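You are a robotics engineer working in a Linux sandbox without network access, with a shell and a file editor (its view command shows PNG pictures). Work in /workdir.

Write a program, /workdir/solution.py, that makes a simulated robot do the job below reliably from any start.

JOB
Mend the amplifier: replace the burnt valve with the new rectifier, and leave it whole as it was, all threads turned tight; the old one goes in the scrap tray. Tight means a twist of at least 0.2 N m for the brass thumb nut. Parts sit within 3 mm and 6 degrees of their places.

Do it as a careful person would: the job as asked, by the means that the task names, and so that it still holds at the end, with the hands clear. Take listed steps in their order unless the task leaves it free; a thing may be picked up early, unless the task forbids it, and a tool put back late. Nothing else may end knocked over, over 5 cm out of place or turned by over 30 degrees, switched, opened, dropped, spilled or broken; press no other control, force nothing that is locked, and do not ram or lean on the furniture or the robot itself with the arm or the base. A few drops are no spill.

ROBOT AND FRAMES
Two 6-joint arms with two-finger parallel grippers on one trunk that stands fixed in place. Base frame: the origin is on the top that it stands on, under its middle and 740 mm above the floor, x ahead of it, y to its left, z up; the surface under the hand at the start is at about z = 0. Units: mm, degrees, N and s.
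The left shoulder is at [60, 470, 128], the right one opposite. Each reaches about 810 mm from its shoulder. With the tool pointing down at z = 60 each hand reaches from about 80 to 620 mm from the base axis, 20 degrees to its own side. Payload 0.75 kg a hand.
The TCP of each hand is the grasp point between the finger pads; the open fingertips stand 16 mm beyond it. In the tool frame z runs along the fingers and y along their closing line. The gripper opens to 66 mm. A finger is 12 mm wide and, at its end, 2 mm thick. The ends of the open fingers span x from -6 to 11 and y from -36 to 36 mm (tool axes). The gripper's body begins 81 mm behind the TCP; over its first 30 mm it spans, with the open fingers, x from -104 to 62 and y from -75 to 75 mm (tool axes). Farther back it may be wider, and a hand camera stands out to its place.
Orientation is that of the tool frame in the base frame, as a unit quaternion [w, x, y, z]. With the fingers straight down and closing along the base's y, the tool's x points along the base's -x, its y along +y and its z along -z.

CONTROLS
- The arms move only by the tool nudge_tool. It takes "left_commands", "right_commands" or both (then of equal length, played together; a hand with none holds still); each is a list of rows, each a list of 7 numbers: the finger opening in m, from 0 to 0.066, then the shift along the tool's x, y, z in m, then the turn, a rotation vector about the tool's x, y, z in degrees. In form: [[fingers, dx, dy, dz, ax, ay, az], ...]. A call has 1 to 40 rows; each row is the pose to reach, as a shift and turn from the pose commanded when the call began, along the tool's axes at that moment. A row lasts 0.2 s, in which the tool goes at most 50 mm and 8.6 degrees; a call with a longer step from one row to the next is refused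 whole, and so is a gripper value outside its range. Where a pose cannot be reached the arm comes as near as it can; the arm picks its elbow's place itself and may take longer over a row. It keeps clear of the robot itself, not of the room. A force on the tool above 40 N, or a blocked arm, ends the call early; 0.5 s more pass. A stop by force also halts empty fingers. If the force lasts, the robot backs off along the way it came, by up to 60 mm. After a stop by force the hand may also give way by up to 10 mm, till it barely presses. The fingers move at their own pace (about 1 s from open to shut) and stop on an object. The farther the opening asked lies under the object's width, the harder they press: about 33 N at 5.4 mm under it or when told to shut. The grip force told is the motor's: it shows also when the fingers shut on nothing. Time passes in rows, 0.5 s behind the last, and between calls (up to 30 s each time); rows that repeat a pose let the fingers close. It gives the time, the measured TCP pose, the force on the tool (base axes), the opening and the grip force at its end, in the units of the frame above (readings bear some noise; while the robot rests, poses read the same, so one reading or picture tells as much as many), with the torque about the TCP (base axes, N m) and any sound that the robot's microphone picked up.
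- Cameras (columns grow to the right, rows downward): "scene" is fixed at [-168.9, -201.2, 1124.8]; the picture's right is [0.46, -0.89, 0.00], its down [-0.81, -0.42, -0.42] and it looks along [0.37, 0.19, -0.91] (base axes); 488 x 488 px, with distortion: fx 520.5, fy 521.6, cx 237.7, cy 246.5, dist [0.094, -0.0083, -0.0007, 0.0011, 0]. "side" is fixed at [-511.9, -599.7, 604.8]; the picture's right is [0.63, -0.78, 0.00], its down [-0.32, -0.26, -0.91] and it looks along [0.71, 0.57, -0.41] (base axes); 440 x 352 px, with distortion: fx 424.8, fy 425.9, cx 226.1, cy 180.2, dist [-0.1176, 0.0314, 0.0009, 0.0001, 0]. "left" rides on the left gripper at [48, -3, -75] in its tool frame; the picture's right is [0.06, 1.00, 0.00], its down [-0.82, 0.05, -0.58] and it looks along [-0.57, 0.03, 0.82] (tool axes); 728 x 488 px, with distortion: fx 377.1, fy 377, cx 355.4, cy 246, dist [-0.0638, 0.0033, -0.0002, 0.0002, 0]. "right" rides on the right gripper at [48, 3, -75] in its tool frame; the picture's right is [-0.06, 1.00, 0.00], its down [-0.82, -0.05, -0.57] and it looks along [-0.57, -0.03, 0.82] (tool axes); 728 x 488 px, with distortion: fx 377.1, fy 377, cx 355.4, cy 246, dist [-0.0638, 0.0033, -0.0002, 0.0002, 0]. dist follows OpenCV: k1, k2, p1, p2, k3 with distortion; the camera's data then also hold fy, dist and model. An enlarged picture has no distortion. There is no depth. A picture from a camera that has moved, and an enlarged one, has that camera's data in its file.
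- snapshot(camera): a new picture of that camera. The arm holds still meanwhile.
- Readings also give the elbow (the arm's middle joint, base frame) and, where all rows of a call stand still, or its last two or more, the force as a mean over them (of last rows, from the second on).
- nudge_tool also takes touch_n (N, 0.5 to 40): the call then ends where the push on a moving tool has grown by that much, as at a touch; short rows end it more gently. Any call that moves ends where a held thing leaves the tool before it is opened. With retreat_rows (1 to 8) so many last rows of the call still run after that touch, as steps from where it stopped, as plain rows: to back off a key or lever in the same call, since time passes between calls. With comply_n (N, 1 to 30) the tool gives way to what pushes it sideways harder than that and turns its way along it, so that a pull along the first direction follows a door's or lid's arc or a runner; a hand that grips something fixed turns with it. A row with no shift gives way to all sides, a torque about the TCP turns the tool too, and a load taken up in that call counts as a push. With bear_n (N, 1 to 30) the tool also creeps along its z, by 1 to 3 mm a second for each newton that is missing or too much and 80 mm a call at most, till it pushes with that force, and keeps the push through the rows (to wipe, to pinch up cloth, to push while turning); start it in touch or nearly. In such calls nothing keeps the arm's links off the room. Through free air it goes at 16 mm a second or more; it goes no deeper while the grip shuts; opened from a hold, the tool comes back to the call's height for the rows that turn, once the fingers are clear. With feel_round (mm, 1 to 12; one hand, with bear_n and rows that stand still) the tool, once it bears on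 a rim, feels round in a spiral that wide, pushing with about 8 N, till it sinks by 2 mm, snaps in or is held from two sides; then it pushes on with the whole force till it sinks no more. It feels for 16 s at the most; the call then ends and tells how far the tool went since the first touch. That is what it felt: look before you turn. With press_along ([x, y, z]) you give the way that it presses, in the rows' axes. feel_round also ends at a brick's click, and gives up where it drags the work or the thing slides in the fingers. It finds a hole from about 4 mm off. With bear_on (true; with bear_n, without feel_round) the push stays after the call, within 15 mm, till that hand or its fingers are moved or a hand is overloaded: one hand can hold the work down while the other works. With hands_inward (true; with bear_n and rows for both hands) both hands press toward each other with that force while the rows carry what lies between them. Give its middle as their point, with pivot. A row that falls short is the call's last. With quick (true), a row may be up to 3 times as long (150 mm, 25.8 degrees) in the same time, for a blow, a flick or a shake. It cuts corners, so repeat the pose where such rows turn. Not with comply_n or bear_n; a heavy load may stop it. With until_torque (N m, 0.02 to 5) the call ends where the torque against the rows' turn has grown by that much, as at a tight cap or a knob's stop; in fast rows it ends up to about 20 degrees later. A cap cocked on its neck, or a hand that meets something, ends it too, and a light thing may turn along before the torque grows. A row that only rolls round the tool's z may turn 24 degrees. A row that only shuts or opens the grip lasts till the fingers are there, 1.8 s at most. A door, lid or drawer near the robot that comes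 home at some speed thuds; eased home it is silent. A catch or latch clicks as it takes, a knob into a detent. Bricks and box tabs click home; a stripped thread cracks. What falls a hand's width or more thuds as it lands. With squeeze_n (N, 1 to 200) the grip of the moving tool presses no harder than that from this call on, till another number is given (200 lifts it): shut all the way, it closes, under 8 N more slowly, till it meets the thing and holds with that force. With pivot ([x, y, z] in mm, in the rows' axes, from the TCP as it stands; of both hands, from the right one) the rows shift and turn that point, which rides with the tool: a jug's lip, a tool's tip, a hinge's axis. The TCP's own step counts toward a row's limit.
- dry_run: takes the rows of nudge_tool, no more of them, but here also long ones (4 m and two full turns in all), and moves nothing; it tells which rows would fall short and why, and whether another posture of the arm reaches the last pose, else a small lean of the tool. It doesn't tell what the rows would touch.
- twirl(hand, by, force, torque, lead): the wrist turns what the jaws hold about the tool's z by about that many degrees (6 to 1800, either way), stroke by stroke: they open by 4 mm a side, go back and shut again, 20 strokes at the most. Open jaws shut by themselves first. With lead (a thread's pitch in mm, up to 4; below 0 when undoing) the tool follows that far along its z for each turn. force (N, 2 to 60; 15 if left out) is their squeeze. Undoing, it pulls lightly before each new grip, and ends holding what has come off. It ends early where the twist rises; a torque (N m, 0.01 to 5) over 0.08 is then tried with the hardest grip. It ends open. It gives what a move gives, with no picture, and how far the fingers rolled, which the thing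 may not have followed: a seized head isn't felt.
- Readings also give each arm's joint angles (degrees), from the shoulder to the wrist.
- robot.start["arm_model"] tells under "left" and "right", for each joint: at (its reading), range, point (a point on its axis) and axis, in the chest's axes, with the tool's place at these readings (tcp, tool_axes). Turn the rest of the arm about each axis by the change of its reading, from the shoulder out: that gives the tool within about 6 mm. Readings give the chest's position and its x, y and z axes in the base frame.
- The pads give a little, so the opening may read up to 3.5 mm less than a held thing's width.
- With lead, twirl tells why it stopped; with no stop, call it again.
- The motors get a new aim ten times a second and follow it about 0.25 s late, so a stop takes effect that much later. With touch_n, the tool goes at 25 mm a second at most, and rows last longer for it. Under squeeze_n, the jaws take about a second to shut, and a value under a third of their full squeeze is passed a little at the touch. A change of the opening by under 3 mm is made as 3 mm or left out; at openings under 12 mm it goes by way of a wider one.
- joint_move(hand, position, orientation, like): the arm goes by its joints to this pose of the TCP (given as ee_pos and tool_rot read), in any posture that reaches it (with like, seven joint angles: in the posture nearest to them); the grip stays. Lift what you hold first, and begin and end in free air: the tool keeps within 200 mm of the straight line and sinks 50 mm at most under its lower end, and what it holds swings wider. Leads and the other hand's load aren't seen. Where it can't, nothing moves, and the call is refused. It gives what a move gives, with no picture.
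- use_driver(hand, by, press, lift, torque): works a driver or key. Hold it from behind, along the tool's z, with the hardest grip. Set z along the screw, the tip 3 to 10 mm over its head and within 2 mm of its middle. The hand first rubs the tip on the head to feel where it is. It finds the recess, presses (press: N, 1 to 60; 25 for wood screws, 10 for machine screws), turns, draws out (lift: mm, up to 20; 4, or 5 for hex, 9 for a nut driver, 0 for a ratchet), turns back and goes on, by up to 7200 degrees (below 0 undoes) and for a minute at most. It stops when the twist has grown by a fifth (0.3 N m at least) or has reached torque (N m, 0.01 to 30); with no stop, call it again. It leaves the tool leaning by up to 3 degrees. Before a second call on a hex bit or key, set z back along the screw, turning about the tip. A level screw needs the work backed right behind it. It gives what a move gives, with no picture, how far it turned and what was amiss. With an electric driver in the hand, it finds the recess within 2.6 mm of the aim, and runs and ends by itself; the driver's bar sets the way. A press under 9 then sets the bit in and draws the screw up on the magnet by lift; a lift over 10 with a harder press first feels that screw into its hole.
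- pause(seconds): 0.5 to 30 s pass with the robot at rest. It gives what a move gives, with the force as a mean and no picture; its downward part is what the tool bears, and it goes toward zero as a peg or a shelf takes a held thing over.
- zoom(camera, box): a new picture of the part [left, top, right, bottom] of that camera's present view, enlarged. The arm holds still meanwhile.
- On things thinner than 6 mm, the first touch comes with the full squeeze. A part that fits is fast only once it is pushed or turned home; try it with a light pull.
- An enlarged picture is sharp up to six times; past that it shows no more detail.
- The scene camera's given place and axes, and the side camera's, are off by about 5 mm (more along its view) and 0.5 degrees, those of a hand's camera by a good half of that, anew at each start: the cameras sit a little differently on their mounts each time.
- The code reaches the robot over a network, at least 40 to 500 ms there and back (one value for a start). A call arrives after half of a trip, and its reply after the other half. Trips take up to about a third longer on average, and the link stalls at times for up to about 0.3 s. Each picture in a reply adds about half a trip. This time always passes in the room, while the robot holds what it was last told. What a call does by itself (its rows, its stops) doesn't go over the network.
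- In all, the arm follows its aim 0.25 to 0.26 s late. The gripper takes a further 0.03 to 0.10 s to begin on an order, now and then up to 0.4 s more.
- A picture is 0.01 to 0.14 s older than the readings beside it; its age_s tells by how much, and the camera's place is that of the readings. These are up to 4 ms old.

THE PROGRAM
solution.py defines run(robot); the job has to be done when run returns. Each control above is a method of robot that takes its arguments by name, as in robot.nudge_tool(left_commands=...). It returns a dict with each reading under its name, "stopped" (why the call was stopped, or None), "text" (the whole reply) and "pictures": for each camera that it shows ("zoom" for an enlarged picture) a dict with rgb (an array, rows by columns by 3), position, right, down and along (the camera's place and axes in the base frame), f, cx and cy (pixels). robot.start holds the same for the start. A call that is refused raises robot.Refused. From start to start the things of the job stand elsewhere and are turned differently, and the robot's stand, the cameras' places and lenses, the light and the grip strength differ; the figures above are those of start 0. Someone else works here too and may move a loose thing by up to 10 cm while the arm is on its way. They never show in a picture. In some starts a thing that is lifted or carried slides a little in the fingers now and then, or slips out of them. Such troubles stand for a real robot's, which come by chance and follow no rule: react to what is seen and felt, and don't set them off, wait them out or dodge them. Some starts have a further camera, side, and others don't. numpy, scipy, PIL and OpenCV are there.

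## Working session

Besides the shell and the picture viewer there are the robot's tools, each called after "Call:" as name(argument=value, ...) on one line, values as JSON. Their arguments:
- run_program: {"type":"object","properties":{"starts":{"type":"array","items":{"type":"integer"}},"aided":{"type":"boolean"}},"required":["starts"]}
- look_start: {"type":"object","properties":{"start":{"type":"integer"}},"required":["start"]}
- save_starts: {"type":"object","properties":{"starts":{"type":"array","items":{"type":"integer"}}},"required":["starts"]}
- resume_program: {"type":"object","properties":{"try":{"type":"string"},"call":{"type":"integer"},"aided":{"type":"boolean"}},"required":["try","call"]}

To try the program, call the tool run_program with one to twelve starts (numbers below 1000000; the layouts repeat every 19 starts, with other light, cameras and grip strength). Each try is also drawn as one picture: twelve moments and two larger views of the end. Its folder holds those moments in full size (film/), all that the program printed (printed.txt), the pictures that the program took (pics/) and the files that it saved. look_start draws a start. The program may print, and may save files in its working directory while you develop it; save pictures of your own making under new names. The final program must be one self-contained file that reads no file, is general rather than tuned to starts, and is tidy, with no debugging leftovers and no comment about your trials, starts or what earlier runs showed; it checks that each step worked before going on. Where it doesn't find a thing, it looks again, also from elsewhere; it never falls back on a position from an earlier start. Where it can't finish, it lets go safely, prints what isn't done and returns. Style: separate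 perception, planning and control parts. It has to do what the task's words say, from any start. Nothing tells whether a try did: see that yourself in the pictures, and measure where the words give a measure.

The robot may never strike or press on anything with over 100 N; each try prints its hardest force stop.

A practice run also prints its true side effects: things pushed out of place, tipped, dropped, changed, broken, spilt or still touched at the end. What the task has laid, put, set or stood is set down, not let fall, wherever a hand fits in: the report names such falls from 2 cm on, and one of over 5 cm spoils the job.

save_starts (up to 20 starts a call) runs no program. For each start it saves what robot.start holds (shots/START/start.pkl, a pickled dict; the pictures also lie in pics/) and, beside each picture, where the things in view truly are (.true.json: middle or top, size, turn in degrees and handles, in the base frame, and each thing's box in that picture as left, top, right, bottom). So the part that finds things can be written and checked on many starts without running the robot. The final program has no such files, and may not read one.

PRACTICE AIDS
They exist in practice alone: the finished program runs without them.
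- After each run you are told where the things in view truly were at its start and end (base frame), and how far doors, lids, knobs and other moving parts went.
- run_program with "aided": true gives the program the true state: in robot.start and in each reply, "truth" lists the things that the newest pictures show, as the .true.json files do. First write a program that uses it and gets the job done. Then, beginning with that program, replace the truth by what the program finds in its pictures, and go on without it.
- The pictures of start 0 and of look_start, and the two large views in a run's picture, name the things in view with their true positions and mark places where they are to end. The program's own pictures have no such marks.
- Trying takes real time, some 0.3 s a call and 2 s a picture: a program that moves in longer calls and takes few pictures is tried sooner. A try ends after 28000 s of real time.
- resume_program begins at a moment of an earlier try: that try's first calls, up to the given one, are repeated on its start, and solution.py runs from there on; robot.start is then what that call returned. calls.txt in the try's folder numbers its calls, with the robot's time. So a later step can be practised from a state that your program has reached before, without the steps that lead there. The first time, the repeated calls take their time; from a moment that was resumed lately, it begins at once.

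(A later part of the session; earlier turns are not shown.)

```bash
cd /workdir && cat src/50_bench.py && cat w/e.py && cat w/x7.py w/x6.py
```

```text
# ======================================================================================
# Control: skills that all steps share
# ======================================================================================

REST = (230.0, 440.0, 350.0)  # where the left hand waits, in the base frame; the right one is opposite


class Workbench:
    """Both arms and what they know of the bench."""

    def __init__(self, robot):
        self.robot = robot
        self.left, self.right = self.arms = [Arm(robot, side, robot.start) for side in ("left", "right")]
        self.amplifier, self.room, self.mat = Amplifier(), Room(), Mat()
        self.searches = 0

    def other(self, arm):
        return self.right if arm is self.left else self.left

    def note(self, part, T):
        part.pose, part.lost = T, False
        self.room.put(part.name, T, part.boxes, part.radius)

    # ---- getting about

    def travel(self, arm, goal, opening=None):
        other = self.other(arm)
        if not other.resting:
            points = other.outline()
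            self.room.put("other hand", other.pose, [(points.min(0) - 70 * EZ, points.max(0))])
        ways = Ways(arm, goal, self.room, arm.outline(opening))
        way = ways.plain() or ways.winding()
        self.room.take("other hand")
        arm.follow(needed(way, f"clear way for the {arm.side} arm"), opening)

    def rest(self, arm):
        if not arm.resting:
            self.travel(arm, inverse(arm.bench) @ hand_pose(np.multiply(REST, (1, arm.end, 1)), 0))
            arm.resting = True

    def alone(self, arm):
        """Send the other arm out of this one's way."""
        self.rest(self.other(arm))
        return arm

    # ---- looking

    def sight(self, arm, must=False):
        """A new view; where the amplifier shows in it, the hand's pose is corrected by that."""
        view, other = arm.look(), self.other(arm)
        clear = view if other.load is None else view.without(carry(other.pose @ other.held, other.load.points))
        if not arm.sight(self.amplifier, clear) and must:
            raise Trouble(f"the {arm.side} camera does not make out the amplifier")
        return view.at(arm.pose @ arm.mount)

    def look_at(self, arm, point, distance, facing=None, must=False):
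        goal = needed(look_pose(arm, self.room, point, distance, facing), "place to look from")
        self.travel(arm, goal, OPEN if arm.load is None else None)
        return self.sight(arm, must)

    def spot(self, part, view):
        """Bring a part's pose up to date by a view; False if the view does not show it."""
        T = part.find(view)
        if T is not None:
            self.note(part, T)
        part.lost = T is None
        return T is not None

    def search(self, arm, part, middle=None):
        """Look for a part, first where it was last and then ever farther around."""
        spots = grid_points(part.middle if middle is None else middle, 420, 60.0)
        spots[:, 2] = [ground(spot) + 10 for spot in spots]
        swing, self.searches = (0, 50, -50)[self.searches % 3], self.searches + 1
        looks = 0
        while len(spots) and looks < 14:
            done = np.arange(len(spots)) == 0
            with contextlib.suppress(Trouble):
                view = self.look_at(arm, spots[0], 330, bearing(spots[0] - arm.shoulder) + swing)
                self.mat.add(view)
                if self.spot(part, view):
                    self.searches = 0
                    return
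                shown = view.shows(spots[:, None] + disc_points(40)).all(1) & (view.depth(spots) < 500)
                done |= shown & ~behind(spots, view.eye, self.amplifier(view.eye)[1])
                looks += 1
            spots = spots[~done]
        raise Trouble(f"the {part.name} is nowhere to be seen")

    def check_hold(self, arm, view, closely=None):
        """Find how the part sits in the fingers now; `closely` is a point of it to enlarge."""
        part, hand, spread = arm.load, arm.pose, [4, 1, 4, 1.5, 8, 1.5]
        slides = [np.zeros(6)] + [sign * size * np.eye(6)[axis] for sign in (-1, 1)
                                  for axis, size in ((0, 6), (2, 7), (4, 12))]

        def fitted(view, start, reaches):
            return fit_edges([view.unmasked()], part.model, lambda x: hand @ step(x) @ arm.held, spread, reaches, start)

        fits = [fitted(view, slide, (20, 12, 8, 5, 3, 2)) for slide in slides]
        fit = max(fits, key=lambda f: f.support + 0.05 * (f is fits[0]))
        if not fit.good(0.4):
            return False
        arm.held = step(fit.x) @ arm.held
        if closely is not None:
            fit = fitted(arm.look_closely(carry(hand @ arm.held, closely[0]), closely[1]), None, (12, 8, 5, 4))
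            if fit.good(0.4):
                arm.held = step(fit.x) @ arm.held
        return True

    # ---- taking and setting down

    def approach(self, arm, part, plan, back, near):
        """Put the open fingers round a part, by way of looks from `back` and from `near` before it.

        `plan` gives a grip and an opening for the part's pose.  It is asked anew if the part has moved.
        """
        doubted = None
        for _ in range(6):
            confirmed = False
            if part.lost:
                before = part.middle
                self.search(arm, part)
                confirmed = np.linalg.norm(part.middle - before) < 6
            before, (grip, opening) = part.pose, plan()
            self.travel(arm, backed(grip, back), opening)
            if not self.spot(part, self.sight(arm)) and not confirmed:
                continue
            part.lost, planned, grip = False, grip, part.pose @ inverse(before) @ grip
            if np.linalg.norm(difference(grip, planned)) > 14:
                continue
            arm.settle(backed(grip, near), within=0.7)
            if part.stays(arm.look()) or (doubted is not None and np.linalg.norm(part.middle - doubted) < 3):
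                self.close_in(arm, grip)
                return grip
            doubted = part.middle
            arm.move(backed(grip, back))
        raise Trouble(f"the {part.name} does not stay where it was seen")

    @staticmethod
    def close_in(arm, grip):
        arm.move(grip, pace=6.0)
        if np.linalg.norm(arm.place - grip[:3, 3]) > 9:
            raise Trouble(f"something is in the way of the {arm.side} hand")

    def grasp(self, arm, part, gently=False):
        held = inverse(arm.pose) @ part.pose
        if gently:
            arm.grip(0, 8)
        arm.grip(0)
        if abs(arm.width - part.width) > 5:
            part.lost = True
            raise Trouble(f"the fingers have missed the {part.name}")
        arm.load, arm.held = part, shifted(held, -carry(held, part.points.mean(0))[1] * EY)
        self.room.take(part.name)

    def let_go(self, arm, opening, T=None):
        """Open the fingers without a jerk; T is the part's pose, if it is not the one it was held in."""
        part = arm.load
        arm.relax()
        arm.grip(0, 3)
        self.note(part, arm.pose @ arm.held if T is None else T)
        arm.load = None
        arm.grip(min(part.width + 8, opening))
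        if opening > arm.opening + 3:
            arm.grip(opening)

    def set_down(self, arm, place, opening, back):
        """Stand the held part on the mat, draw the hand back and see that the part is there."""
        part = arm.load
        self.travel(arm, shifted(place @ inverse(arm.held), 28 * EZ))
        self.check_hold(arm, self.sight(arm))
        goal = place @ inverse(arm.held)
        arm.settle(shifted(goal, 12 * EZ), within=2.0, twist=3.0)
        if arm.touch_down(goal, 6, 10) > 7:
            self.room.put(f"something at {np.round(place[:2, 3])}", pose(place[:3, 3] * [1, 1, 0]), [STAND])
            raise Trouble(f"something lies where the {part.name} was to go")
        self.let_go(arm, opening, shifted(place, (arm.place - goal[:3, 3]) * [1, 1, 0]))
        arm.move(backed(arm.pose, back), pace=12.0)
        if not self.spot(part, self.sight(arm)):
            self.search(arm, part)

    def lay_down(self, arm, places, tray=None):
        """Lay the held valve on its side, at one of the places: on the mat, or in a tray."""
        def plan(places):
            floor = 0.0 if tray is None else TRAY_FLOOR
            return needed(laying_way(arm, self.room, places, floor), f"way to lay the {arm.load.name} down")

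        way, _, place = plan(places)
        self.travel(arm, shifted(way[0], 40 * EZ))
        view = self.sight(arm)
        if tray is not None and not tray.stays(view):
            tray.lost = True
            raise Trouble(f"the {tray.name} has been moved")
        self.check_hold(arm, view)
        way, valve, _ = plan([place])
        self.travel(arm, shifted(way[0], 15 * EZ))
        arm.move(shifted(way[0], 2 * EZ), pace=5.0)
        arm.grip(0, 8)
        arm.send(arm.lead(arm.route(way + [way[-1]], 4.0, 3.0))[0])
        self.let_go(arm, 44, valve)
        arm.move(shifted(arm.pose, 70 * EZ))

    # ---- mishaps

    def recover(self):
        """See what the hands still hold, and lift them off whatever they touch."""
        reply = self.robot.pause(seconds=1.0)
        for arm in self.arms:
            arm.read(reply)
            if arm.resting:
                continue
            if arm.slipped:
                arm.load.pose, arm.load.lost = arm.pose @ arm.held, True
                arm.load = None
            with contextlib.suppress(Trouble):
                arm.relax()
                arm.grip(min(max(arm.width, 24) + 10, OPEN) if arm.load is None else 0)
                arm.move(shifted(arm.pose, 35 * EZ), pace=8.0)

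    def persist(self, action, tries=5):
        """Do a step, and take it up again after a mishap."""
        for left in reversed(range(tries)):
            try:
                return action()
            except (Trouble, self.robot.Refused, np.linalg.LinAlgError) as mishap:
                self.recover()
                if not left:
                    raise Trouble(str(mishap)) from mishap

    def put_down_here(self, arm):
        """Lower the load until it bears on whatever is beneath it, and let go."""
        height = carry(arm.pose, arm.outline())[:, 2].min()
        arm.touch_down(shifted(arm.pose, -height * EZ), height, 10, height)
        self.let_go(arm, OPEN)
        arm.move(shifted(arm.pose, 50 * EZ))
import sys, traceback, functools
class D: f=None; depth=0; robot=None; rep=None; step=0; views=[]; notes=[]; fit=None; A=None
def say(*a):
    D.f.write('%4d %5.0f '%(D.robot.n,D.robot.clock)+' '*D.depth+' '.join(str(x) for x in a)+'\n'); D.f.flush()
def fmt(x):
    if isinstance(x,Arm): return x.side[0].upper()
    if isinstance(x,Part): return x.name
    if isinstance(x,View): return 'pic%d'%getattr(x,'no',-1)
    if isinstance(x,Fit): return 'fit(%.2f/%d x=%s)'%(x.support,x.count,x.x.round(1))
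    if isinstance(x,np.ndarray) and x.shape==(4,4): return 'T(%s b%.1f z%s)'%(x[:3,3].round(1),bearing(x[:3,0]),(x[:3,2]*[57.3,57.3,1]).round(1))
    if isinstance(x,np.ndarray): return str(x.round(1)) if x.size<8 else 'arr'
    if isinstance(x,(float,np.floating)): return '%.2f'%x
    if isinstance(x,(tuple,list)): return '('+','.join(fmt(v) for v in x)+')' if len(x)<5 else 'list%d'%len(x)
    if callable(x) or isinstance(x,(Room,Mat,Workbench)): return ''
    return str(x)
def keep(tag):
    pickle.dump((D.robot.n,D.robot.truth,D.step,_enc(D.rep,{})),open('st_%04d_%s.pkl'%(D.robot.n,tag),'wb')); pickle.dump(D.views,open('views.pkl','wb'))
def trace(owner,name,enter=True,state=False,after=None):
    f=getattr(owner,name) if owner else globals()[name]
    @functools.wraps(f)
    def g(*a,**k):
        if state: keep(name)
        if enter: say('>'+name,*[fmt(x) for x in a],*['%s=%s'%(n,fmt(x)) for n,x in k.items()])
        D.depth+=1; t=time.process_time()
        try: r=f(*a,**k)
        except Trouble as e:
            if not hasattr(e,'said'): e.said=1; say('!! TROUBLE',e)
            raise
        finally: D.depth-=1
        t=time.process_time()-t
        if after or r is not None or not enter: say('='+name,*([] if enter else [fmt(x) for x in a]),'->',fmt(r),after(*a) if after else '','cpu%.0f'%t if t>3 else '')
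        return r
    setattr(owner,name,g) if owner else globals().__setitem__(name,g)
def truth_of(part):
    n={'left thumb nut':'nut+1','right thumb nut':'nut-1','stand':'valve stand'}.get(part.name,part.name); t=D.robot.truth.get(n)
    if t is None or D.A is None or part.pose is None: return ''
    return 'mid %s true %s yaw %s tilt %s'%(part.middle.round(1),(np.array(t['centre'])-D.A),t['yaw'],t['tilt'])
def instrument():
    for n in 'take_cage set_down lay_down plug_in start_nut screw_down tighten lower_cage find_stripe take_standing take_lying stand_up pull_out take_nut lift_nut search'.split(): trace(Repair,n,state=True)
    for n in 'travel rest look_at approach grasp let_go calibrate nut_height reach_nut unscrew wrench lift_cage watch_cage check_cage leave'.split(): trace(Repair,n)
    trace(Repair,'spot',False,after=lambda s,p,v:truth_of(p))
    trace(Repair,'check_hold',True,after=lambda s,a,*r:'held '+fmt(a.held)+' at '+fmt(a.pose@a.held))
    trace(Part,'stays',False); trace(Ways,'winding',False)
    for n in 'settle touch_down held_down strain'.split(): trace(Arm,n)
    for n in 'find_amplifier find_leaflet find_burnt_socket stripe_bearing nut_place cage_grip cage_place socket_grip socket_porch lying_grip standing_place nut_grip'.split(): trace(None,n,False)
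    fe=fit_edges
    def fit_edges2(*a,**k): D.fit=r=fe(*a,**k); D.notes.append('%.2f/%d'%(r.support,r.count)); return r
    globals()['fit_edges']=fit_edges2
    def fits(): r=' '.join(D.notes[-12:]); D.notes=[]; return r
    for cls,n in ((Arm,'sight'),(Arm,'calibrate_mount')):
        def wrap_(f,n):
            def g(a,*r):
                D.notes=[]; T=a.pose@a.mount; ok=f(a,*r); say(n,fmt(a),ok,fits(),'moved',difference(a.pose@a.mount,T).round(1))
                if n=='sight' and D.views[-1]['no']==r[1].no: D.views[-1].update(pose=a.pose@a.mount,hand=a.pose,sighted=ok)
                return ok
            return g
        setattr(cls,n,wrap_(getattr(cls,n),n))
    for n in('spot','check_hold','nut_height','watch_cage'):
        def wrap2(f):
            def g(*a,**k):
                D.notes=[]
                try: return f(*a,**k)
                finally: say('  fits',fits())
            return g
        setattr(Repair,n,wrap2(getattr(Repair,n)))
    av=Arm.view
    def view(a,p):
        v=av(a,p); v.no=D.robot.pics; D.views.append(dict(no=v.no,call=D.robot.n,side=a.side,pose=v.pose,hand=a.pose,width=a.width,load=a.load and a.load.name,held=a.held,pos=np.array(p['position']),f=p['f'],amp=copy.deepcopy(D.rep.amplifier.__dict__),truth=dict(D.robot.truth),parts={q.name:q.pose for q in [D.rep.cage,D.rep.burnt,D.rep.rectifier,D.rep.tray,*D.rep.nuts.values()]})); say('pic',v.no,a.side,'zoom' if p['f']>450 else ''); return v
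    Arm.view=view
    rd=Arm.read; last={}
    def read(a,r):
        rd(a,r)
        if D.rep is None: return
        T=a.pose; ex=[l for l in a.text.split('\n') if l.startswith('heard')]
        say('.',a.side[0],T[:3,3].round(1),'z',(T[:2,2]*57.3).round(1),'f%.1f'%bearing(-T[:3,0]),'F',a.force,'Tz %.2f'%a.torque[2],'w',a.width,'gf',a.grip_force,a.stopped or '',*ex)
    Arm.read=read
    rc=Repair.recover
    def recover(s):
        e=sys.exc_info(); msg='%d: %s @%s'%(D.robot.n,e[1],'>'.join(f.name for f in traceback.extract_tb(e[2]) if f.name not in('g','persist','<lambda>'))); say('RECOVER',msg); print(msg); rc(s); keep('recovered')
    Repair.recover=recover
STOP=globals().get('STOP',99)
def run(robot):
    D.robot=robot=Spy(robot); D.f=open('log.txt','w'); instrument()
    first,rep=restore(robot) if 'STATE' in globals() else (0,Repair(robot))
    D.rep=rep
    if 'valve stand' in robot.truth and 'amplifier chassis' in robot.truth: D.A=np.r_[np.array(robot.truth['amplifier chassis']['centre'][:2])-[40,0],0]
    try:
        for D.step,(name,act) in enumerate(rep.steps()):
            if D.step<first: continue
            if D.step>STOP: return
            say('#### STEP',D.step,name); keep('step%d'%D.step)
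            try: rep.persist(act)
            except Trouble as t: print('STOPPED in',name,':',t); break
        else: print('ALL STEPS DONE')
        rep.leave()
    except Exception:
        say(traceback.format_exc()); print(traceback.format_exc()[-700:])
    finally:
        print('calls',robot.n,'pics',robot.pics,'clock',robot.clock); keep('end')
def experiment(s):
    arm=s.left; arm.read(D.robot.start); arm.aim=arm.q.copy(); arm.opening=LOOSE
    def nut(): arm.picture(); t=D.robot.truth['nut+1']; return '%d/z%d'%(t['yaw'],t['centre'][2])
    def there_and_back(tag):
        arm.grip(0); out=['sw%.0f'%s.swing_of(arm),'z%.1f'%arm.place[2],'w%.1f'%arm.width,nut()]
        for way in (1,-1):
            for k in range(4):
                arm.roll([(0,2.5*way),(0,5*way),(0,5*way)]); out.append('%.2f(%d)'%(arm.torque[2],arm.force[2]))
            out+=['w%.1f'%arm.width,nut()]
        arm.grip(LOOSE); say('TELL',tag,*out)
    there_and_back('as is'); there_and_back('again')
    for z in (None,55.0,50.5):
        if z: arm.move(stud_grip(1,z,5),pace=3.); arm.settle(stud_grip(1,z,5),within=.6,twist=2.)
        for sw in (5,12,17,-2)[:4 if z is None else 3]:
            s.swing_to(arm,sw); there_and_back('z%s'%z)
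    arm.move(stud_grip(1,53,5),pace=3.); arm.settle(stud_grip(1,53,5),within=.6,twist=2.); s.swing_to(arm,15)
    for k in range(12):
        a=s.swing_of(arm); r=s.wrench(arm,2.5,0.22); say('TELL wrench',r,'from %.0f'%a,nut())
def run(robot):
    D.robot=robot=Spy(robot); D.f=open('log.txt','w'); instrument()
    first,rep=restore(robot); D.rep=rep
    D.A=np.r_[np.array(robot.truth['amplifier chassis']['centre'][:2])-[40,0],0]
    try: experiment(rep)
    except Exception: say(traceback.format_exc()); print(traceback.format_exc()[-700:])
    finally: keep('end')
def lean_aim(arm,q,tip,force,twist=0.0):
    at=carry(arm.true_pose(q),tip)
    J=np.stack([(carry(arm.true_pose(q+0.01*e),tip)-at)/0.01 for e in np.eye(6)])
    return q+np.degrees(np.degrees(J)@np.asarray(force,float)/1000/STIFFNESS)+twist*np.eye(6)[5]
def experiment(s):
    arm=s.left
    def seated(dx=0.0, dy=0.0, twist=0.0): return shifted(s.seat, (dx, dy, 0)) @ spin(twist) @ inverse(arm.held)
    def height(): return (arm.pose @ arm.held)[2, 3] - s.seat[2, 3]
    def tell(tag):
        T=arm.pose@arm.held; say('TELL',tag,(T[:3,3]-s.seat[:3,3]).round(1),'b%.1f'%bearing(T[:3,0]),(T[:2,2]*57.3).round(1),'F',arm.force)
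    s.travel(arm, needed(socket_porch(arm, s.room, seated()), "way to the socket")); s.check_hold(arm, s.sight(arm))
    arm.move(shifted(seated(), 28 * EZ), pace=12.0)
    for k,(r,a,tw) in enumerate(PLAN):
        offset=r*heading(a)+tw*EZ
        arm.settle(shifted(seated(*offset), 20 * EZ), arm.held[:3, 3], 0.8)
        s.check_hold(arm, s.sight(arm, True), (45 * EZ, 45))
        arm.settle(shifted(seated(*offset), 17 * EZ), arm.held[:3, 3])
        arm.touch_down(seated(*offset), 13, -6, 12)
        tell('%d r%s a%s t%s touched'%(k,r,a,tw)); out=[]
        def true(): arm.picture(); t=D.robot.truth['rectifier']; return t['centre'][2]-99,t['yaw'],t['tilt']
        for force,sw in ((9,0),(14,0),(14,2),(14,4),(14,7),(20,3),(20,6),(26,4)):
            goal=shifted(seated(*offset), (height() - 1) * EZ)
            q=arm.reach_for(goal); aim=lean_aim(arm,q,(0,0,0),-force*EZ)
            arm.send([aim+a*sw*np.eye(6)[5] for a in ((0,.5,1,.5,0,-.5,-1,-.5,0,0) if sw else (0,0))])
            t=true(); out.append('%d~%d:%.1f/%d(%d,%d,%d)'%(force,sw,height(),arm.force[2],*t))
            if t[0]<=7: break
        say('TELL     ',*out)
        arm.relax()
        if height()<9:
            start=arm.pose; h=height()
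            for force in range(8,40,2):
                if height()>13: break
                arm.strain(shifted(start,(height()-h)*EZ),force,0.6)
            arm.relax()
        arm.move(shifted(arm.pose, (22 - height()) * EZ), pace=5.0)
PLAN=[(1,0,0),(0,0,-2),(0,0,3),(1.2,0,-2),(1.2,90,2),(0,0,-4),(0,0,5),(1.5,180,0),(1.5,270,-2),(0,0,-7),(0,0,8),(2,0,0),(2,180,0)]
_=[(1,0,0),(1,90,0),(1,180,0),(1,270,0),(1.5,45,0),(1.5,135,0),(1.5,225,0),(1.5,315,0),(0,0,5),(0,0,-5),(0,0,10),(2,0,0),(2,180,0),(0,0,0)]
_=[(1,0,0),(1,90,0),(1,180,0),(1,270,0),(1.5,45,0),(1.5,135,0),(1.5,225,0),(1.5,315,0),(0,0,5),(0,0,-5),(2,0,0),(2,180,0),(1,0,0),(1,90,0),(1.5,180,0),(2,270,0)]
MODE='w'*12+'ffff'
def run(robot):
    D.robot=robot=Spy(robot); D.f=open('log.txt','w'); instrument()
    first,rep=restore(robot); D.rep=rep
    D.A=np.r_[np.array(robot.truth['amplifier chassis']['centre'][:2])-[40,0],0]
    try: experiment(rep)
    except Exception: say(traceback.format_exc()); print(traceback.format_exc()[-700:])
    finally: keep('end')
```

```bash
cd /workdir && cat src/36_grips.py && grep TELL runs/042_*/log.txt | cut -c1-220
```

```text
# ======================================================================================
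# Planning: grips and places
# ======================================================================================

NUT_GRIP, VALVE_GRIP, CAGE_GRIP = 20.0, 72.0, 143.0  # heights of the grasp point in each part's frame
NUT_LEANS = (0, 15, -15, 30, -30, 40, -40, 48)
CAGE_LIFT = 110.0  # so far up, the cage is clear of the valves


def backed(T, by):
    """The hand pose drawn back along the fingers."""
    return T @ pose((0, 0, -by))


def ease(arm, poses, room, points, skip=(), floor=True, enough=15.0):
    """How well the arm can take all these poses: above zero where it can."""
    postures = [arm.joints_for(T) for T in poses]
    joint_room = min(map(arm.chain.room, postures))
    if joint_room < 2:
        return -1.0
    gap = min(clearance(arm, q, room, points, skip, floor) for q in postures)
    return -1.0 if gap < 0.5 else float(np.sqrt(min(joint_room / 12, 1) * min(gap / enough, 1)))


def best_of(options, rate):
    """The option whose rating, less its cost, is highest, or None; options are (cost, option) pairs."""
    best, merit = None, -np.inf
    for cost, option in sorted(options, key=lambda pair: pair[0]):
        if 1 - cost <= merit:
            break
        rating = rate(option)
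        if rating > 0 and rating - cost > merit:
            best, merit = option, rating - cost
    return best


def place_robot(room, arms):
    """Put the robot's own fixed parts into the room, with the berth that the arms give them."""
    for arm in arms:
        foot = arm.base(arm.errors) @ pose(carry(arm.chain.chest, arm.chain.points[0]) * [1, 1, 0])
        room.put(arm.side + " drum", foot, [((0, 0, 0), (0, 0, 170))], 118)
        room.put(arm.side + " box", foot, [((-205, -60, 0), (0, 60, 60))])
    middle = blend(*[arm.base(arm.errors) for arm in arms], 0.5)
    room.put("mast foot", middle, [((0, 0, 0), (0, 0, 100))], 50)
    room.put("mast", middle @ pose((0, 0, 90), turn([0, -16, 0])), [((0, 0, 0), (0, 0, 700))], 25)


def look_pose(arm, room, point, distance, facing=None, enough=40.0):
    """A hand pose whose camera has the point at that distance: above the fingers, or beside their load."""
    point, points, options = np.asarray(point, float), arm.outline(OPEN), []
    facing = bearing(point - arm.shoulder) if facing is None else facing
    sights = [(-0.3, 0, 1)] if arm.load is None else [(-0.4, 0.5, 1), (-0.4, -0.5, 1)]
    swings, leans = (0, 30, -30, 60, -60, 90, -90, 135, -135), (0, 12, -12, 25, 40)
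    for sight, swing, lean in itertools.product(sights, swings, leans):
        T = hand_pose((0, 0, 0), facing + swing, lean)
        T = shifted(T, point - carry(T, arm.mount[:3, 3] + distance * unit(sight)))
        options.append((abs(swing) / 300 + abs(lean) / 100, T))
    return best_of(options, lambda T: ease(arm, [T], room, points, enough=enough))


def mat_spots(room, mat, middle, reach, free):
    """Places within `reach` of a point where the mat is bare for `free` all round."""
    spots = grid_points(middle, reach, 25.0)
    spots = spots[room.distances(spots + 5 * EZ) >= free]
    return spots[mat.bare(spots[:, None] + disc_points(0.8 * free)).all(1)]


def stud_grip(end, z, swing):
    """The hand at a nut on its stud; the cage leaves it room to swing by 20 degrees either way."""
    return hand_pose((0, end * STUD_Y, z + NUT_GRIP), swing - 90 * end)


def nut_grip(arm, room, nut):
    """A hand pose that takes a loose nut by its rim.

    An upright nut is taken straight from above, a fallen one so that the hand can turn it far toward upright.
    """
    axis, disc, points = nut.pose[:3, 2], carry(nut.pose, (NUT_HUB + NUT_HEIGHT) / 2 * EZ), hand_points(40)
    facings = np.arange(-180, 180, 15) if abs(axis[2]) > 0.7 else bearing(axis) + np.array([0, 180])
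    floor, options = carry(nut.pose, nut.points)[:, 2].min(), []
    for facing, lean in itertools.product(facings, (0,) if nut.upright else NUT_LEANS):
        T = hand_pose((0, 0, 0), facing, lean)
        T = shifted(T, disc - carry(T, (0 if nut.upright else 4, 0, 11.5)))
        T = shifted(T, max(floor + 1.5 - carry(T, points)[:, 2].min(), 0) * EZ)
        tilt = min(angle_between(carry(hand_pose((0, 0, 0), 0, end), axis @ T[:3, :3]), EZ) for end in NUT_LEANS)
        options.append((abs(wrap(facing + 90 * arm.end)) / 400 + max(tilt - 30, 0) / 25, T))
    return best_of(options, lambda T: ease(arm, [T, backed(T, 55)], room, points, [nut.name], False, 8))


def nut_place(arm, room, mat, shunned):
    """A pose for the held nut on the mat, as near upright as can be: near its stud, but away from shunned points."""
    stud, points, hands = on_stud(arm.end, 0)[:3, 3], arm.outline(44), []
    for lean in NUT_LEANS:
        for swing in (0, 45, -45, 90, -90, 180) if lean else (0,):
            hand = hand_pose((0, 0, 0), swing - 90 * arm.end, lean)
            T = shifted(hand, -carry(hand, points)[:, 2].min() * EZ) @ arm.held
            hands.append((abs(swing) / 600 + abs(lean) / 200 + max(angle_between(T[:3, 2], EZ) - 10, 0) / 25, T))
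    options = []
    for spot in mat_spots(room, mat, stud, 300, 45):
        crowding = sum(max(0, 150 - np.linalg.norm((spot - point)[:2])) for point in shunned)
        options += [(cost + np.linalg.norm(spot - stud) / 1000 + crowding / 200, shifted(T, spot)) for cost, T in hands]
    return best_of(options, lambda T: ease(arm, [backed(T @ inverse(arm.held), by) for by in (0, 55)], room, points,
                                           floor=False, enough=25 if arm.held[2, 2] < -0.9 else 8))


def cage_grip(arm, room, cage):
    """A hand pose, in the cage's frame, that suits both where the cage is and its place on the amplifier."""
    points = hand_points(OPEN)
    options = [(abs(lean) / 50 + (facing < 0) / 10, hand_pose(CAGE_GRIP * EZ, facing, lean))
               for facing in (90, -90) for lean in range(-20, 21, 5)]
    return best_of(options, lambda T: ease(arm, [cage.pose @ T, shifted(cage.pose @ T, 45 * EZ), T,
                                                 shifted(T, CAGE_LIFT * EZ)], room, points, [cage.name, "valves"]))


def cage_place(arm, room, mat):
    """A pose for the held cage on the mat, well clear of everything."""
    footprint = box_points(((-45, -140, 0), (45, 140, 0)), 30)
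    points, options = arm.outline(OPEN), []
    spots = grid_points(arm.shoulder, 450, 35.0)
    for yaw in (0, 30, -30, 60, -60, -90):
        prints = spots[:, None] + carry(spin(yaw), footprint)
        bare = mat.bare(prints).mean(1) > 0.97
        for spot, print_ in zip(spots[bare], prints[bare]):
            gap = room.distances(print_ + 5 * EZ).min()
            if gap > 5:
                cost = np.linalg.norm(spot) / 2000 + abs(yaw) / 600 + max(0, 50 - gap) / 100
                options.append((cost, pose(spot - DECK_Z * EZ) @ spin(yaw)))

    def rate(T):
        down, over, high = (shifted(T @ inverse(arm.held), z * EZ) for z in (0, 28, 90))
        rating = ease(arm, [down, high], room, points, floor=False, enough=30)
        return rating if rating > 0 and Ways(arm, over, room, points).plain() else -1.0

    return best_of(options, rate)


def watching_posts(arm, room):
    """Two poses from which the left camera sees the left flange of a cage that comes down, or None."""
    room = copy.deepcopy(room)
    room.put("cage and hand", np.eye(4), [((-85, -135, 0), (85, 135, 450))])
    posts = [look_pose(arm, room, (0, STUD_Y, 90), 300, facing, 60) for facing in (-45, -100)]
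    return None if any(post is None for post in posts) else posts


def socket_grip(arm, room, seat, valve):
    """A hand pose, in an upright valve's frame, that suits both where it stands and its socket."""
    points = hand_points(40)
    options = [(abs(facing) / 400 + lean / 30, hand_pose(VALVE_GRIP * EZ, facing, lean))
               for facing in range(-180, 180, 15) for lean in (0, 6, 12, 18, 24)]

    def rate(T):
        poses = [shifted(place @ T, z * EZ) for place in (seat, valve.pose) for z in (0, 50)]
        return ease(arm, poses, room, points, [valve.name], enough=4)

    return best_of(options, rate)


def socket_porch(arm, room, seated):
    """The pose from which the hand carries a valve straight in between its neighbours, and back out."""
    options = [(rank / 20, shifted(seated, by)) for rank, by in enumerate(
        [(-55, 0, 30), (-50, 0, 60), (0, 0, 110), (-40, 0, 100), (-45, 0, 30)])]
    over, points = shifted(seated, 30 * EZ), arm.outline()
    return best_of(options, lambda T: min(ease(arm, [T], room, points),
                                          ease(arm, [blend(T, over, 0.5)], room, points, enough=2)))


def lying_grip(arm, room, part, for_standing):
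    """A hand pose and an opening that take a lying valve by its glass.

    To stand the valve up afterwards, the fingers have to lean toward its pins.
    """
    valve, axis, floor, options = part.pose, part.pose[:3, 2], ground(part.middle), []
    up, points = unit(EZ - axis * axis[2]), {opening: hand_points(opening) for opening in (42, 35)}
    leans = (35, 25, 45, 15) if for_standing else (0, 15, -15, -30, 30)
    for (rank, lean), side, along, roll, opening in itertools.product(
            enumerate(leans), (1, -1), (66, 74, 56, 46), (0, 7, -7), points):
        top = turn(axis * roll) @ up
        z, y = -turn(np.cross(top, axis) * lean) @ top, side * np.cross(top, axis)
        T = pose(carry(valve, along * EZ), np.c_[np.cross(y, z), y, z])
        tips = carry(T, [(x, k * opening / 2, 16) for x in (-6, 11) for k in (-1, 1)])
        T = backed(T, (floor + 1.5 - tips[:, 2].min()) / -z[2])
        if not for_standing or carry(inverse(valve) @ T, HAND_BODY)[:, 2].min() > 12:
            cost = 0.06 * rank + 0.01 * abs(along - 68) + 0.03 * abs(roll) + 0.03 * (42 - opening)
            options.append((cost, (T, opening)))
    return best_of(options, lambda option: ease(
        arm, [option[0], backed(option[0], 50), shifted(option[0], 40 * EZ)], room, points[option[1]],
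        [part.name], False, 10))


def standing_place(arm, room, mat):
    """A pose for the held valve on its pins, where it can be looked at and taken from every side."""
    if carry(inverse(arm.held), HAND_BODY)[:, 2].min() < 8:
        return None
    fingers, points, options = bearing(inverse(arm.held)[:3, 2]), hand_points(60), []
    for spot in mat_spots(room, mat, arm.shoulder, 460, 50):
        out = spot - arm.shoulder
        for swing in (45, -45, 65, -65):
            cost = 0.002 * abs(np.linalg.norm(out[:2]) - 350) + 0.004 * abs(swing) + 0.001 * np.linalg.norm(spot)
            options.append((cost, pose(spot) @ spin(bearing(out) + swing - fingers)))

    def rate(T):
        hand, facing = T @ inverse(arm.held), bearing(T[:3, 3] - arm.shoulder)
        rating = ease(arm, [hand, shifted(hand, 30 * EZ), backed(hand, 70)], room, points, floor=False, enough=12)
        tops = [hand_pose(T[:3, 3] + z * EZ, facing + swing) for z, swing in ((72, 0), (140, 0), (72, 120), (72, -120))]
        return rating if rating < 0 else min(rating, ease(arm, tops, room, points))

    return best_of(options, rate)


def laying_way(arm, room, places, floor):
    """Hand poses that lay the held valve down, its pose then, and which of the places that is.

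    A place is a middle and a bearing.  The valve touches with its pins and, held lightly,
    tips over between the fingers.
    """
    grasp, tips, points, options = inverse(arm.held)[:3, 3], np.vstack(finger_hulls(30)), hand_points(44), []
    for (rank, (middle, direction)), lean in itertools.product(enumerate(places), range(-35, 46, 5)):
        hand = hand_pose((0, 0, 0), 0, lean)
        hand = spin(direction - bearing((hand @ arm.held)[:3, 2])) @ hand
        axes = (hand @ arm.held)[:3, :3]
        rise = np.degrees(np.arcsin(axes[2, 2]))
        if not -4 < rise < 62:
            continue
        way, lowest = [], floor + 2.5 - carry(hand, tips)[:, 2].min()
        for angle in np.linspace(rise, 0, int(abs(rise) / 6) + 2):
            cos, sin = heading(angle)[:2]
            pins = middle * [1, 1, 0] - VALVE_LENGTH / 2 * heading(direction)
            pins[2] = floor + max(7 * cos, BASE_RADIUS * cos - PIN_LENGTH * sin)
            valve = pose(pins, turn(np.cross(EZ, heading(direction)) * (rise - angle)) @ axes)
            place = carry(valve, grasp)
            way.append(shifted(hand, np.r_[place[:2], max(place[2], lowest)]))
        options.append((rank / 100 + abs(rise) / 100 + abs(lean) / 200, (way, valve, places[rank])))
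    return best_of(options, lambda option: ease(
        arm, [shifted(option[0][0], 40 * EZ), option[0][0], option[0][-1]], room, points, floor=False, enough=8))
 730  1614 TELL as is sw-15 z72.8 w22.8 95/z60 0.50(2) 1.26(2) 1.35(4) 1.60(5) w22.0 76/z60 0.05(3) -0.15(3) -0.10(8) -0.15(6) w22.0 91/z60
 743  1628 TELL again sw-15 z72.5 w22.8 91/z60 0.16(1) 0.78(1) 1.23(1) 1.53(3) w22.0 76/z60 0.03(3) -0.13(4) -0.05(3) -0.13(3) w22.0 91/z60
 757  1642 TELL zNone sw4 z72.2 w23.8 92/z60 0.09(0) 0.11(0) 0.09(0) 0.12(0) w23.8 73/z60 -0.20(0) -0.10(5) -0.11(0) -0.13(3) w23.8 92/z60
 771  1656 TELL zNone sw12 z72.1 w23.4 92/z60 0.17(1) 0.12(2) 0.12(4) 0.10(4) w23.4 73/z60 -0.17(3) -0.14(-1) -0.13(5) -0.15(0) w23.4 92/z60
 785  1671 TELL zNone sw17 z72.5 w23.1 92/z60 0.14(3) 0.12(0) 0.09(2) 0.16(5) w22.8 72/z60 -0.14(1) -0.16(2) -0.12(1) -0.14(2) w22.8 91/z60
 799  1686 TELL zNone sw-2 z72.5 w24.1 93/z60 0.16(1) 0.17(1) 0.17(0) 0.63(2) w23.8 76/z60 -0.11(1) -0.13(2) -0.12(1) -0.08(3) w23.4 96/z60
 818  1705 TELL z55.0 sw5 z75.2 w24.5 96/z60 0.14(0) 0.14(-3) 0.14(0) 0.14(0) w24.5 77/z60 -0.18(0) -0.12(0) -0.08(0) -0.15(-2) w24.5 96/z60
 832  1720 TELL z55.0 sw12 z76.2 w24.1 96/z60 0.07(0) 0.16(0) 0.12(0) 0.14(-1) w24.1 77/z60 -0.08(0) -0.04(0) -0.17(-2) -0.16(-6) w24.1 96/z60
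 846  1734 TELL z55.0 sw17 z76.9 w24.1 96/z60 0.10(0) 0.10(-2) 0.11(0) 0.12(0) w24.1 77/z60 -0.13(0) -0.08(0) -0.14(0) -0.23(0) w24.1 96/z60
 864  1754 TELL z50.5 sw5 z70.7 w24.5 96/z60 0.20(4) 0.20(2) 0.28(2) 0.29(2) w24.5 77/z60 -0.16(2) -0.21(1) -0.23(3) -0.18(2) w24.5 95/z60
 878  1768 TELL z50.5 sw12 z71.3 w23.8 94/z60 0.14(5) 0.16(5) 0.19(7) 0.19(6) w23.8 74/z60 -0.17(3) -0.24(2) -0.22(3) -0.16(5) w23.8 93/z60
 892  1783 TELL z50.5 sw17 z71.2 w23.1 92/z60 0.20(7) 0.22(5) 0.14(5) 0.16(5) w23.1 73/z60 -0.09(7) -0.20(5) -0.19(5) -0.23(6) w22.8 90/z60
 905  1799 TELL wrench False from 14 60/z60
 910  1809 TELL wrench False from 14 31/z59
 916  1818 TELL wrench True from 14 21/z59
 922  1825 TELL wrench True from -1 16/z59
 928  1831 TELL wrench True from -8 14/z59
 934  1837 TELL wrench True from -10 12/z59
 940  1843 TELL wrench True from -11 12/z59
 946  1849 TELL wrench True from 17 11/z59
 952  1856 TELL wrench True from 17 11/z59
 958  1862 TELL wrench True from 15 11/z59
 964  1868 TELL wrench True from 13 11/z59
 970  1878 TELL wrench True from 11 11/z59
```

```bash
cd /workdir && cat src/35_plan.py; cat w/tq.py w/sum.py w/zend.py
```

```text
# ======================================================================================
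# Planning: postures, clearance and ways
# ======================================================================================

JOINTS = [0, 1, 3, 4, 5, 6]


class Chain:
    """The kinematics that the robot reports for an arm, in the base frame."""

    def __init__(self, model, chest):
        self.chest = chest
        self.zero = np.array(model["at"], float)[JOINTS]
        self.limits = np.array(model["range"], float)[JOINTS]
        self.axes = unit(np.array(model["axis"], float)[JOINTS])
        self.points = np.array(model["point"], float)[JOINTS]
        u, _, v = np.linalg.svd(np.array(model["tool_axes"], float).T)
        self.tool = pose(model["tcp"], u @ v)

    def frames(self, q):
        """The tool's pose, and each joint's axis and a point on it."""
        T, axes, points = self.chest, [], []
        for axis, point, angle in zip(self.axes, self.points, q - self.zero):
            axes.append(T[:3, :3] @ axis)
            points.append(T[:3, :3] @ point + T[:3, 3])
            R = turn(axis * angle)
            T = T @ pose(point - R @ point, R)
        return T @ self.tool, np.array(axes), np.array(points)

    def forward(self, q):
        return self.frames(q)[0]

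    def motion(self, q):
        """The tool's pose, and its shift and turn for a degree of each joint."""
        T, axes, points = self.frames(q)
        return T, np.vstack([np.radians(np.cross(axes, T[:3, 3] - points)).T, axes.T])

    def solve(self, goal):
        """The joint angles, elbow up, that reach the goal, or None."""
        axes, (shoulder, elbow, wrist) = self.axes, self.points[[1, 2, 4]]
        local = inverse(self.chest) @ goal
        upper, fore = elbow - shoulder, wrist - elbow
        reach = carry(local @ inverse(self.tool), wrist) - shoulder
        bend = (reach @ reach - upper @ upper - fore @ fore) / (2 * np.linalg.norm(upper) * np.linalg.norm(fore))
        if abs(bend) >= 1:
            return None
        d = np.zeros(6)
        d[0] = angle_about(axes[0], wrist - shoulder, reach)
        d[2] = np.degrees(np.arccos(bend)) - angle_between(upper, fore)
        d[1] = angle_about(axes[1], upper + turn(axes[2] * d[2]) @ fore, turn(-axes[0] * d[0]) @ reach)
        rest = (turn(axes[0] * d[0]) @ turn(axes[1] * d[1]) @ turn(axes[2] * d[2])).T @ local[:3, :3]
        d[3] = angle_about(axes[3], self.tool[:3, 2], rest[:, 2])
        d[4] = angle_between(fore, rest[:, 2]) - angle_between(fore, self.tool[:3, 2])
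        rest = (turn(axes[3] * d[3]) @ turn(axes[4] * d[4])).T @ rest
        d[5] = angle_about(axes[5], self.tool[:3, 0], rest[:, 0])
        T, J = self.motion(self.zero + d)
        return wrap(self.zero + d + np.linalg.solve(J.T @ J + 1e-3 * np.eye(6), J.T @ difference(goal, T)))

    def room(self, q):
        """How many degrees the posture is from a joint's stop, a straight elbow or a straight wrist."""
        if q is None:
            return -1.0
        return min((q - self.limits[:, 0]).min() - 1, (self.limits[:, 1] - q).min() - 1, q[2] - 20, q[4] - 10,
                   120 - abs(q[3]))


HAND_BODY = np.vstack([box_points(box) for box in (
    ((-30, -75, -111), (30, 75, -81)), ((-104, -23, -135), (-55, 23, -81)), ((34, -15, -95), (62, 15, -62)))])


def hand_points(opening):
    """Points on the hand in the tool frame."""
    tips = np.vstack(finger_hulls(opening)[:2]).reshape(2, 8, 3)
    blades = [tips[:, :4] + share * (tips[:, [7, 4, 5, 6]] - tips[:, :4]) for share in (0.25, 0.5, 0.75)]
    return np.vstack([HAND_BODY, np.reshape(blades, (-1, 3))] + finger_hulls(opening))


class Room:
    """What stands on the bench, by name: a pose, boxes in that frame and a sideways rounding."""

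    def __init__(self):
        self.things = {}

    def put(self, name, T, boxes, radius=0.0):
        boxes = np.array(boxes, float)
        self.things[name] = (inverse(T), boxes.mean(1), (boxes[:, 1] - boxes[:, 0]) / 2, radius)

    def take(self, name):
        self.things.pop(name, None)

    def distances(self, points, skip=()):
        """How far each point is from the nearest thing."""
        nearest = np.full(len(points), 1e3)
        for name, (back, middles, halves, radius) in self.things.items():
            if name not in skip:
                gaps = np.maximum(abs(carry(back, points)[:, None] - middles) - halves, 0)
                sideways = np.maximum(np.hypot(gaps[..., 0], gaps[..., 1]) - radius, 0)
                nearest = np.minimum(nearest, np.hypot(sideways, gaps[..., 2]).min(1))
        return nearest


def clearance(arm, q, room, points, skip=(), floor=True):
    """How far the arm, with these points in its tool frame, is from the things and the mat."""
    T, joints = arm.true_pose(q), arm.joint_places(q)
    body = carry(T, points)
    links = np.vstack([np.linspace(joints[2], joints[4], 8), np.linspace(joints[4], carry(T, (0, 0, -125)), 3)])
    gap = min(room.distances(body, skip).min(), room.distances(links, skip).min() - 35, links[:, 2].min() - 35)
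    return min(gap, body[:, 2].min() if floor else carry(T, HAND_BODY)[:, 2].min())


def joint_line(arm, first, last, pace=40.0, swing=7.5):
    """Postures, a row apart, on the straight line between two postures."""
    poses = [arm.chain.forward(q) for q in np.linspace(first, last, 7)]
    shift, angle = np.max([np.linalg.norm(difference(a, b).reshape(2, 3), axis=1) for a, b in zip(poses, poses[1:])], 0)
    return list(np.linspace(first, last, int(6 * max(shift / pace, angle / swing)) + 2)[1:])


class Ways:
    """Ways for an arm, with these points in its tool frame, from where it is to a goal."""

    def __init__(self, arm, goal, room, points):
        self.arm, self.room, self.points = arm, room, points
        self.start, self.goal = arm.pose, goal
        self.first, self.last = arm.q, arm.joints_for(goal)
        self.margin, self.ends = 25.0, None
        if arm.chain.room(self.last) >= 0 and self.gap(self.last) > 0:
            self.ends = [(self.start[:3, 3], self.gap(self.first) - 2), (goal[:3, 3], self.gap(self.last) - 2)]

    def gap(self, q):
        return clearance(self.arm, q, self.room, self.points)

    def clear(self, q):
        """Whether a posture keeps the margin; near a tight end, less will do."""
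        place = self.arm.true_pose(q)[:3, 3]
        return self.gap(q) >= min([self.margin] + [gap + 0.15 * np.linalg.norm(place - end) for end, gap in self.ends])

    def through(self, stops):
        """The path through these postures, or None if it is not clear."""
        if not all(self.arm.chain.room(q) >= 0 and self.clear(q) for q in stops[1:-1]):
            return None
        path = [q for a, b in zip(stops, stops[1:]) for q in joint_line(self.arm, a, b)]
        halves = [(q + p) / 2 for q, p in zip(path, [stops[0]] + path)]
        return path if all(map(self.clear, halves[2::5] + path + halves)) else None

    def raised(self, T, by, aside=(0, 0)):
        """The posture of the pose lifted; where that is out of reach, leaning outward as well."""
        outward = np.cross(unit((T[:3, 3] - self.arm.shoulder) * [1, 1, 0]), EZ)
        for lean in (0, 10, 20, 35):
            q = self.arm.joints_for(pose(T[:3, 3] + np.r_[aside, by], turn(outward * lean) @ T[:3, :3]))
            if self.arm.chain.room(q) >= 0:
                return q
        return None

    def detours(self):
        """The plain ways: straight, over the top, and drawn in toward the shoulder."""
        ends, highest = (self.start, self.goal), max(self.start[2, 3], self.goal[2, 3])
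        yield []
        for rise in (30, 60, 100, 150, 200):
            yield [self.raised(T, rise) for T in ends]
            yield [self.raised(T, max(highest + rise - 30 - T[2, 3], 5)) for T in ends]
        inward = [(self.arm.shoulder - T[:3, 3])[:2] for T in ends]
        for radius, rise in itertools.product((330, 270, 220), (10, 60)):
            up, down = (self.raised(T, rise) for T in ends)
            a, b = (self.raised(T, highest + rise - T[2, 3], way - radius * unit(way)) for T, way in zip(ends, inward))
            yield from ([up, b], [a, down], [up, a, b], [a, b, down])

    def plain(self):
        paths = (self.through([self.first] + vias + [self.last]) for vias in self.detours())
        return self.ends and next(filter(None, paths), None)

    def grow(self, branches, q):
        """Lengthen the nearest branch of a tree toward a posture, as far as that is clear."""
        branch = min(branches, key=lambda branch: np.linalg.norm((branch[-1] - q) * [2, 2, 2, 1, 1, 0.5]))
        line = list(itertools.takewhile(self.clear, joint_line(self.arm, branch[-1], q, 20.0, 4.0)))
        branches += [branch + [stop] for stop in line[::-5][::-1]]
        return branches[-1] if line else branch

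    def winding(self, tries=400):
        """A path found by random trees that grow from both ends, or None."""
        chance, trees = np.random.default_rng(0), ([[self.first]], [[self.last]])
        for k in range(tries if self.ends else 0):
            self.margin = np.interp(k, (tries / 4, tries / 2), (25.0, 12.0))
            mine, others = trees[k % 2], trees[1 - k % 2]
            around = self.arm.true_pose(mine[chance.integers(len(mine))][-1])
            T = pose(around[:3, 3], blend(self.start, self.goal, chance.random())[:3, :3]) @ spin(chance.normal() * 25)
            q = self.raised(T, min(chance.normal(25, 60), 420 - T[2, 3]), chance.normal(size=2) * 80)
            if q is not None:
                branch = self.grow(mine, q)
                met = self.grow(others, branch[-1])
                if np.allclose(met[-1], branch[-1]):
                    return self.shortened((branch + met[-2::-1])[::1 - 2 * (k % 2)])
        return None

    def shortened(self, stops):
        """The path through these postures, less those that can be left out."""
        path, here = [], 0
        while here < len(stops) - 1:
            there = next((k for k in range(len(stops) - 1, here + 1, -1) if self.through([stops[here], stops[k]])),
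                         here + 1)
            path, here = path + joint_line(self.arm, stops[here], stops[there], 20.0, 4.0), there
        return path
import sys,glob,re,numpy as np
num=r'-?\d+\.?\d*'
for run in sorted(sum((glob.glob('/workdir/runs/'+g) for g in sys.argv[1:]),[])):
    txt=open(run+'/log.txt').read()
    for seg in txt.split('>plug_in')[1:]:
        seg=seg.split('>let_go')[0]; parts=seg.split('>touch_down')
        for i,p in enumerate(parts[1:]):
            L=p.split('\n'); g=[float(x) for x in re.findall(num,L[0])]
            held=re.findall(r'held T\(\[(.*?)\] b(\S+) z\[(.*?)\]\) at T\(\[(.*?)\] b(\S+)',parts[i])[-1]
            rows=[]
            for l in L[1:]:
                if '>settle' in l: break
                m=re.search(r'\. [lr] \[(.*?)\] z \[(.*?)\] f(\S+) F \[(.*?)\]',l)
                if m:
                    P=np.array(m.group(1).split(),float); z=np.array(m.group(2).split(),float)
                    d=P-g[:3]; d[:2]+=(z-g[4:6])/57.3*70; rows.append((d,float(m.group(4).split()[2])))
            off=[(0,0)]*4+[(1.2,0),(-1.2,0),(0,1.2),(0,-1.2)]
            ok=i==len(parts)-2
            rows=rows if ok else rows[:-2]
            print(run[-11:].replace('start',''),i,'OK ' if ok else 'no ',' '.join('(%.1f,%.1f|%.1f F%d)'%(d[0]+off[i%8][0],d[1]+off[i%8][1],d[2],f) for d,f in rows[:7]))
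import sys,glob,re
for run in sorted(sum((glob.glob('/workdir/runs/'+g) for g in sys.argv[1:]),[])):
    L=open(run+'/log.txt').read().split('\n'); txt='\n'.join(L)
    w=[]; cur=None
    for l in L:
        m=re.search(r'>wrench +(\w) (\S+) (\S+)',l)
        if m: cur=m.groups()
        m=re.search(r'=wrench -> (\w+)',l)
        if m and cur[1]=='2.50': w.append(cur[0]+cur[2][1:]+('!' if m.group(1)=='True' else ''))
    seg=lambda a,b:[s.split(b)[0] for s in txt.split(a)[1:]]
    print(run.split('/')[-1],'wrench',' '.join(w),'| plug',[s.count('>touch_down') for s in seg('>plug_in','>let_go')],'cage',[s.count('>touch_down') for s in seg('>lower_cage','>let_go')],'start',[s.count('>touch_down') for s in seg('>start_nut','>let_go')],'search',txt.count('>search'),'rec',txt.count('RECOVER'),'stays',''.join(re.findall(r'=stays.*-> (\w)',txt)),'wind',txt.count('=winding'))
import sys,glob,pickle
for run in sorted(sum((glob.glob('/workdir/runs/'+g) for g in sys.argv[1:]),[])):
    f=glob.glob(run+'/st_*_end.pkl')
    if not f: continue
    n,t,k,o=pickle.load(open(f[0],'rb'))
    print(run.split('/')[-1],[(k,t[k]['centre'][2],t[k]['yaw'],t[k].get('tilt')) for k in('nut+1','nut-1') if k in t])
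```

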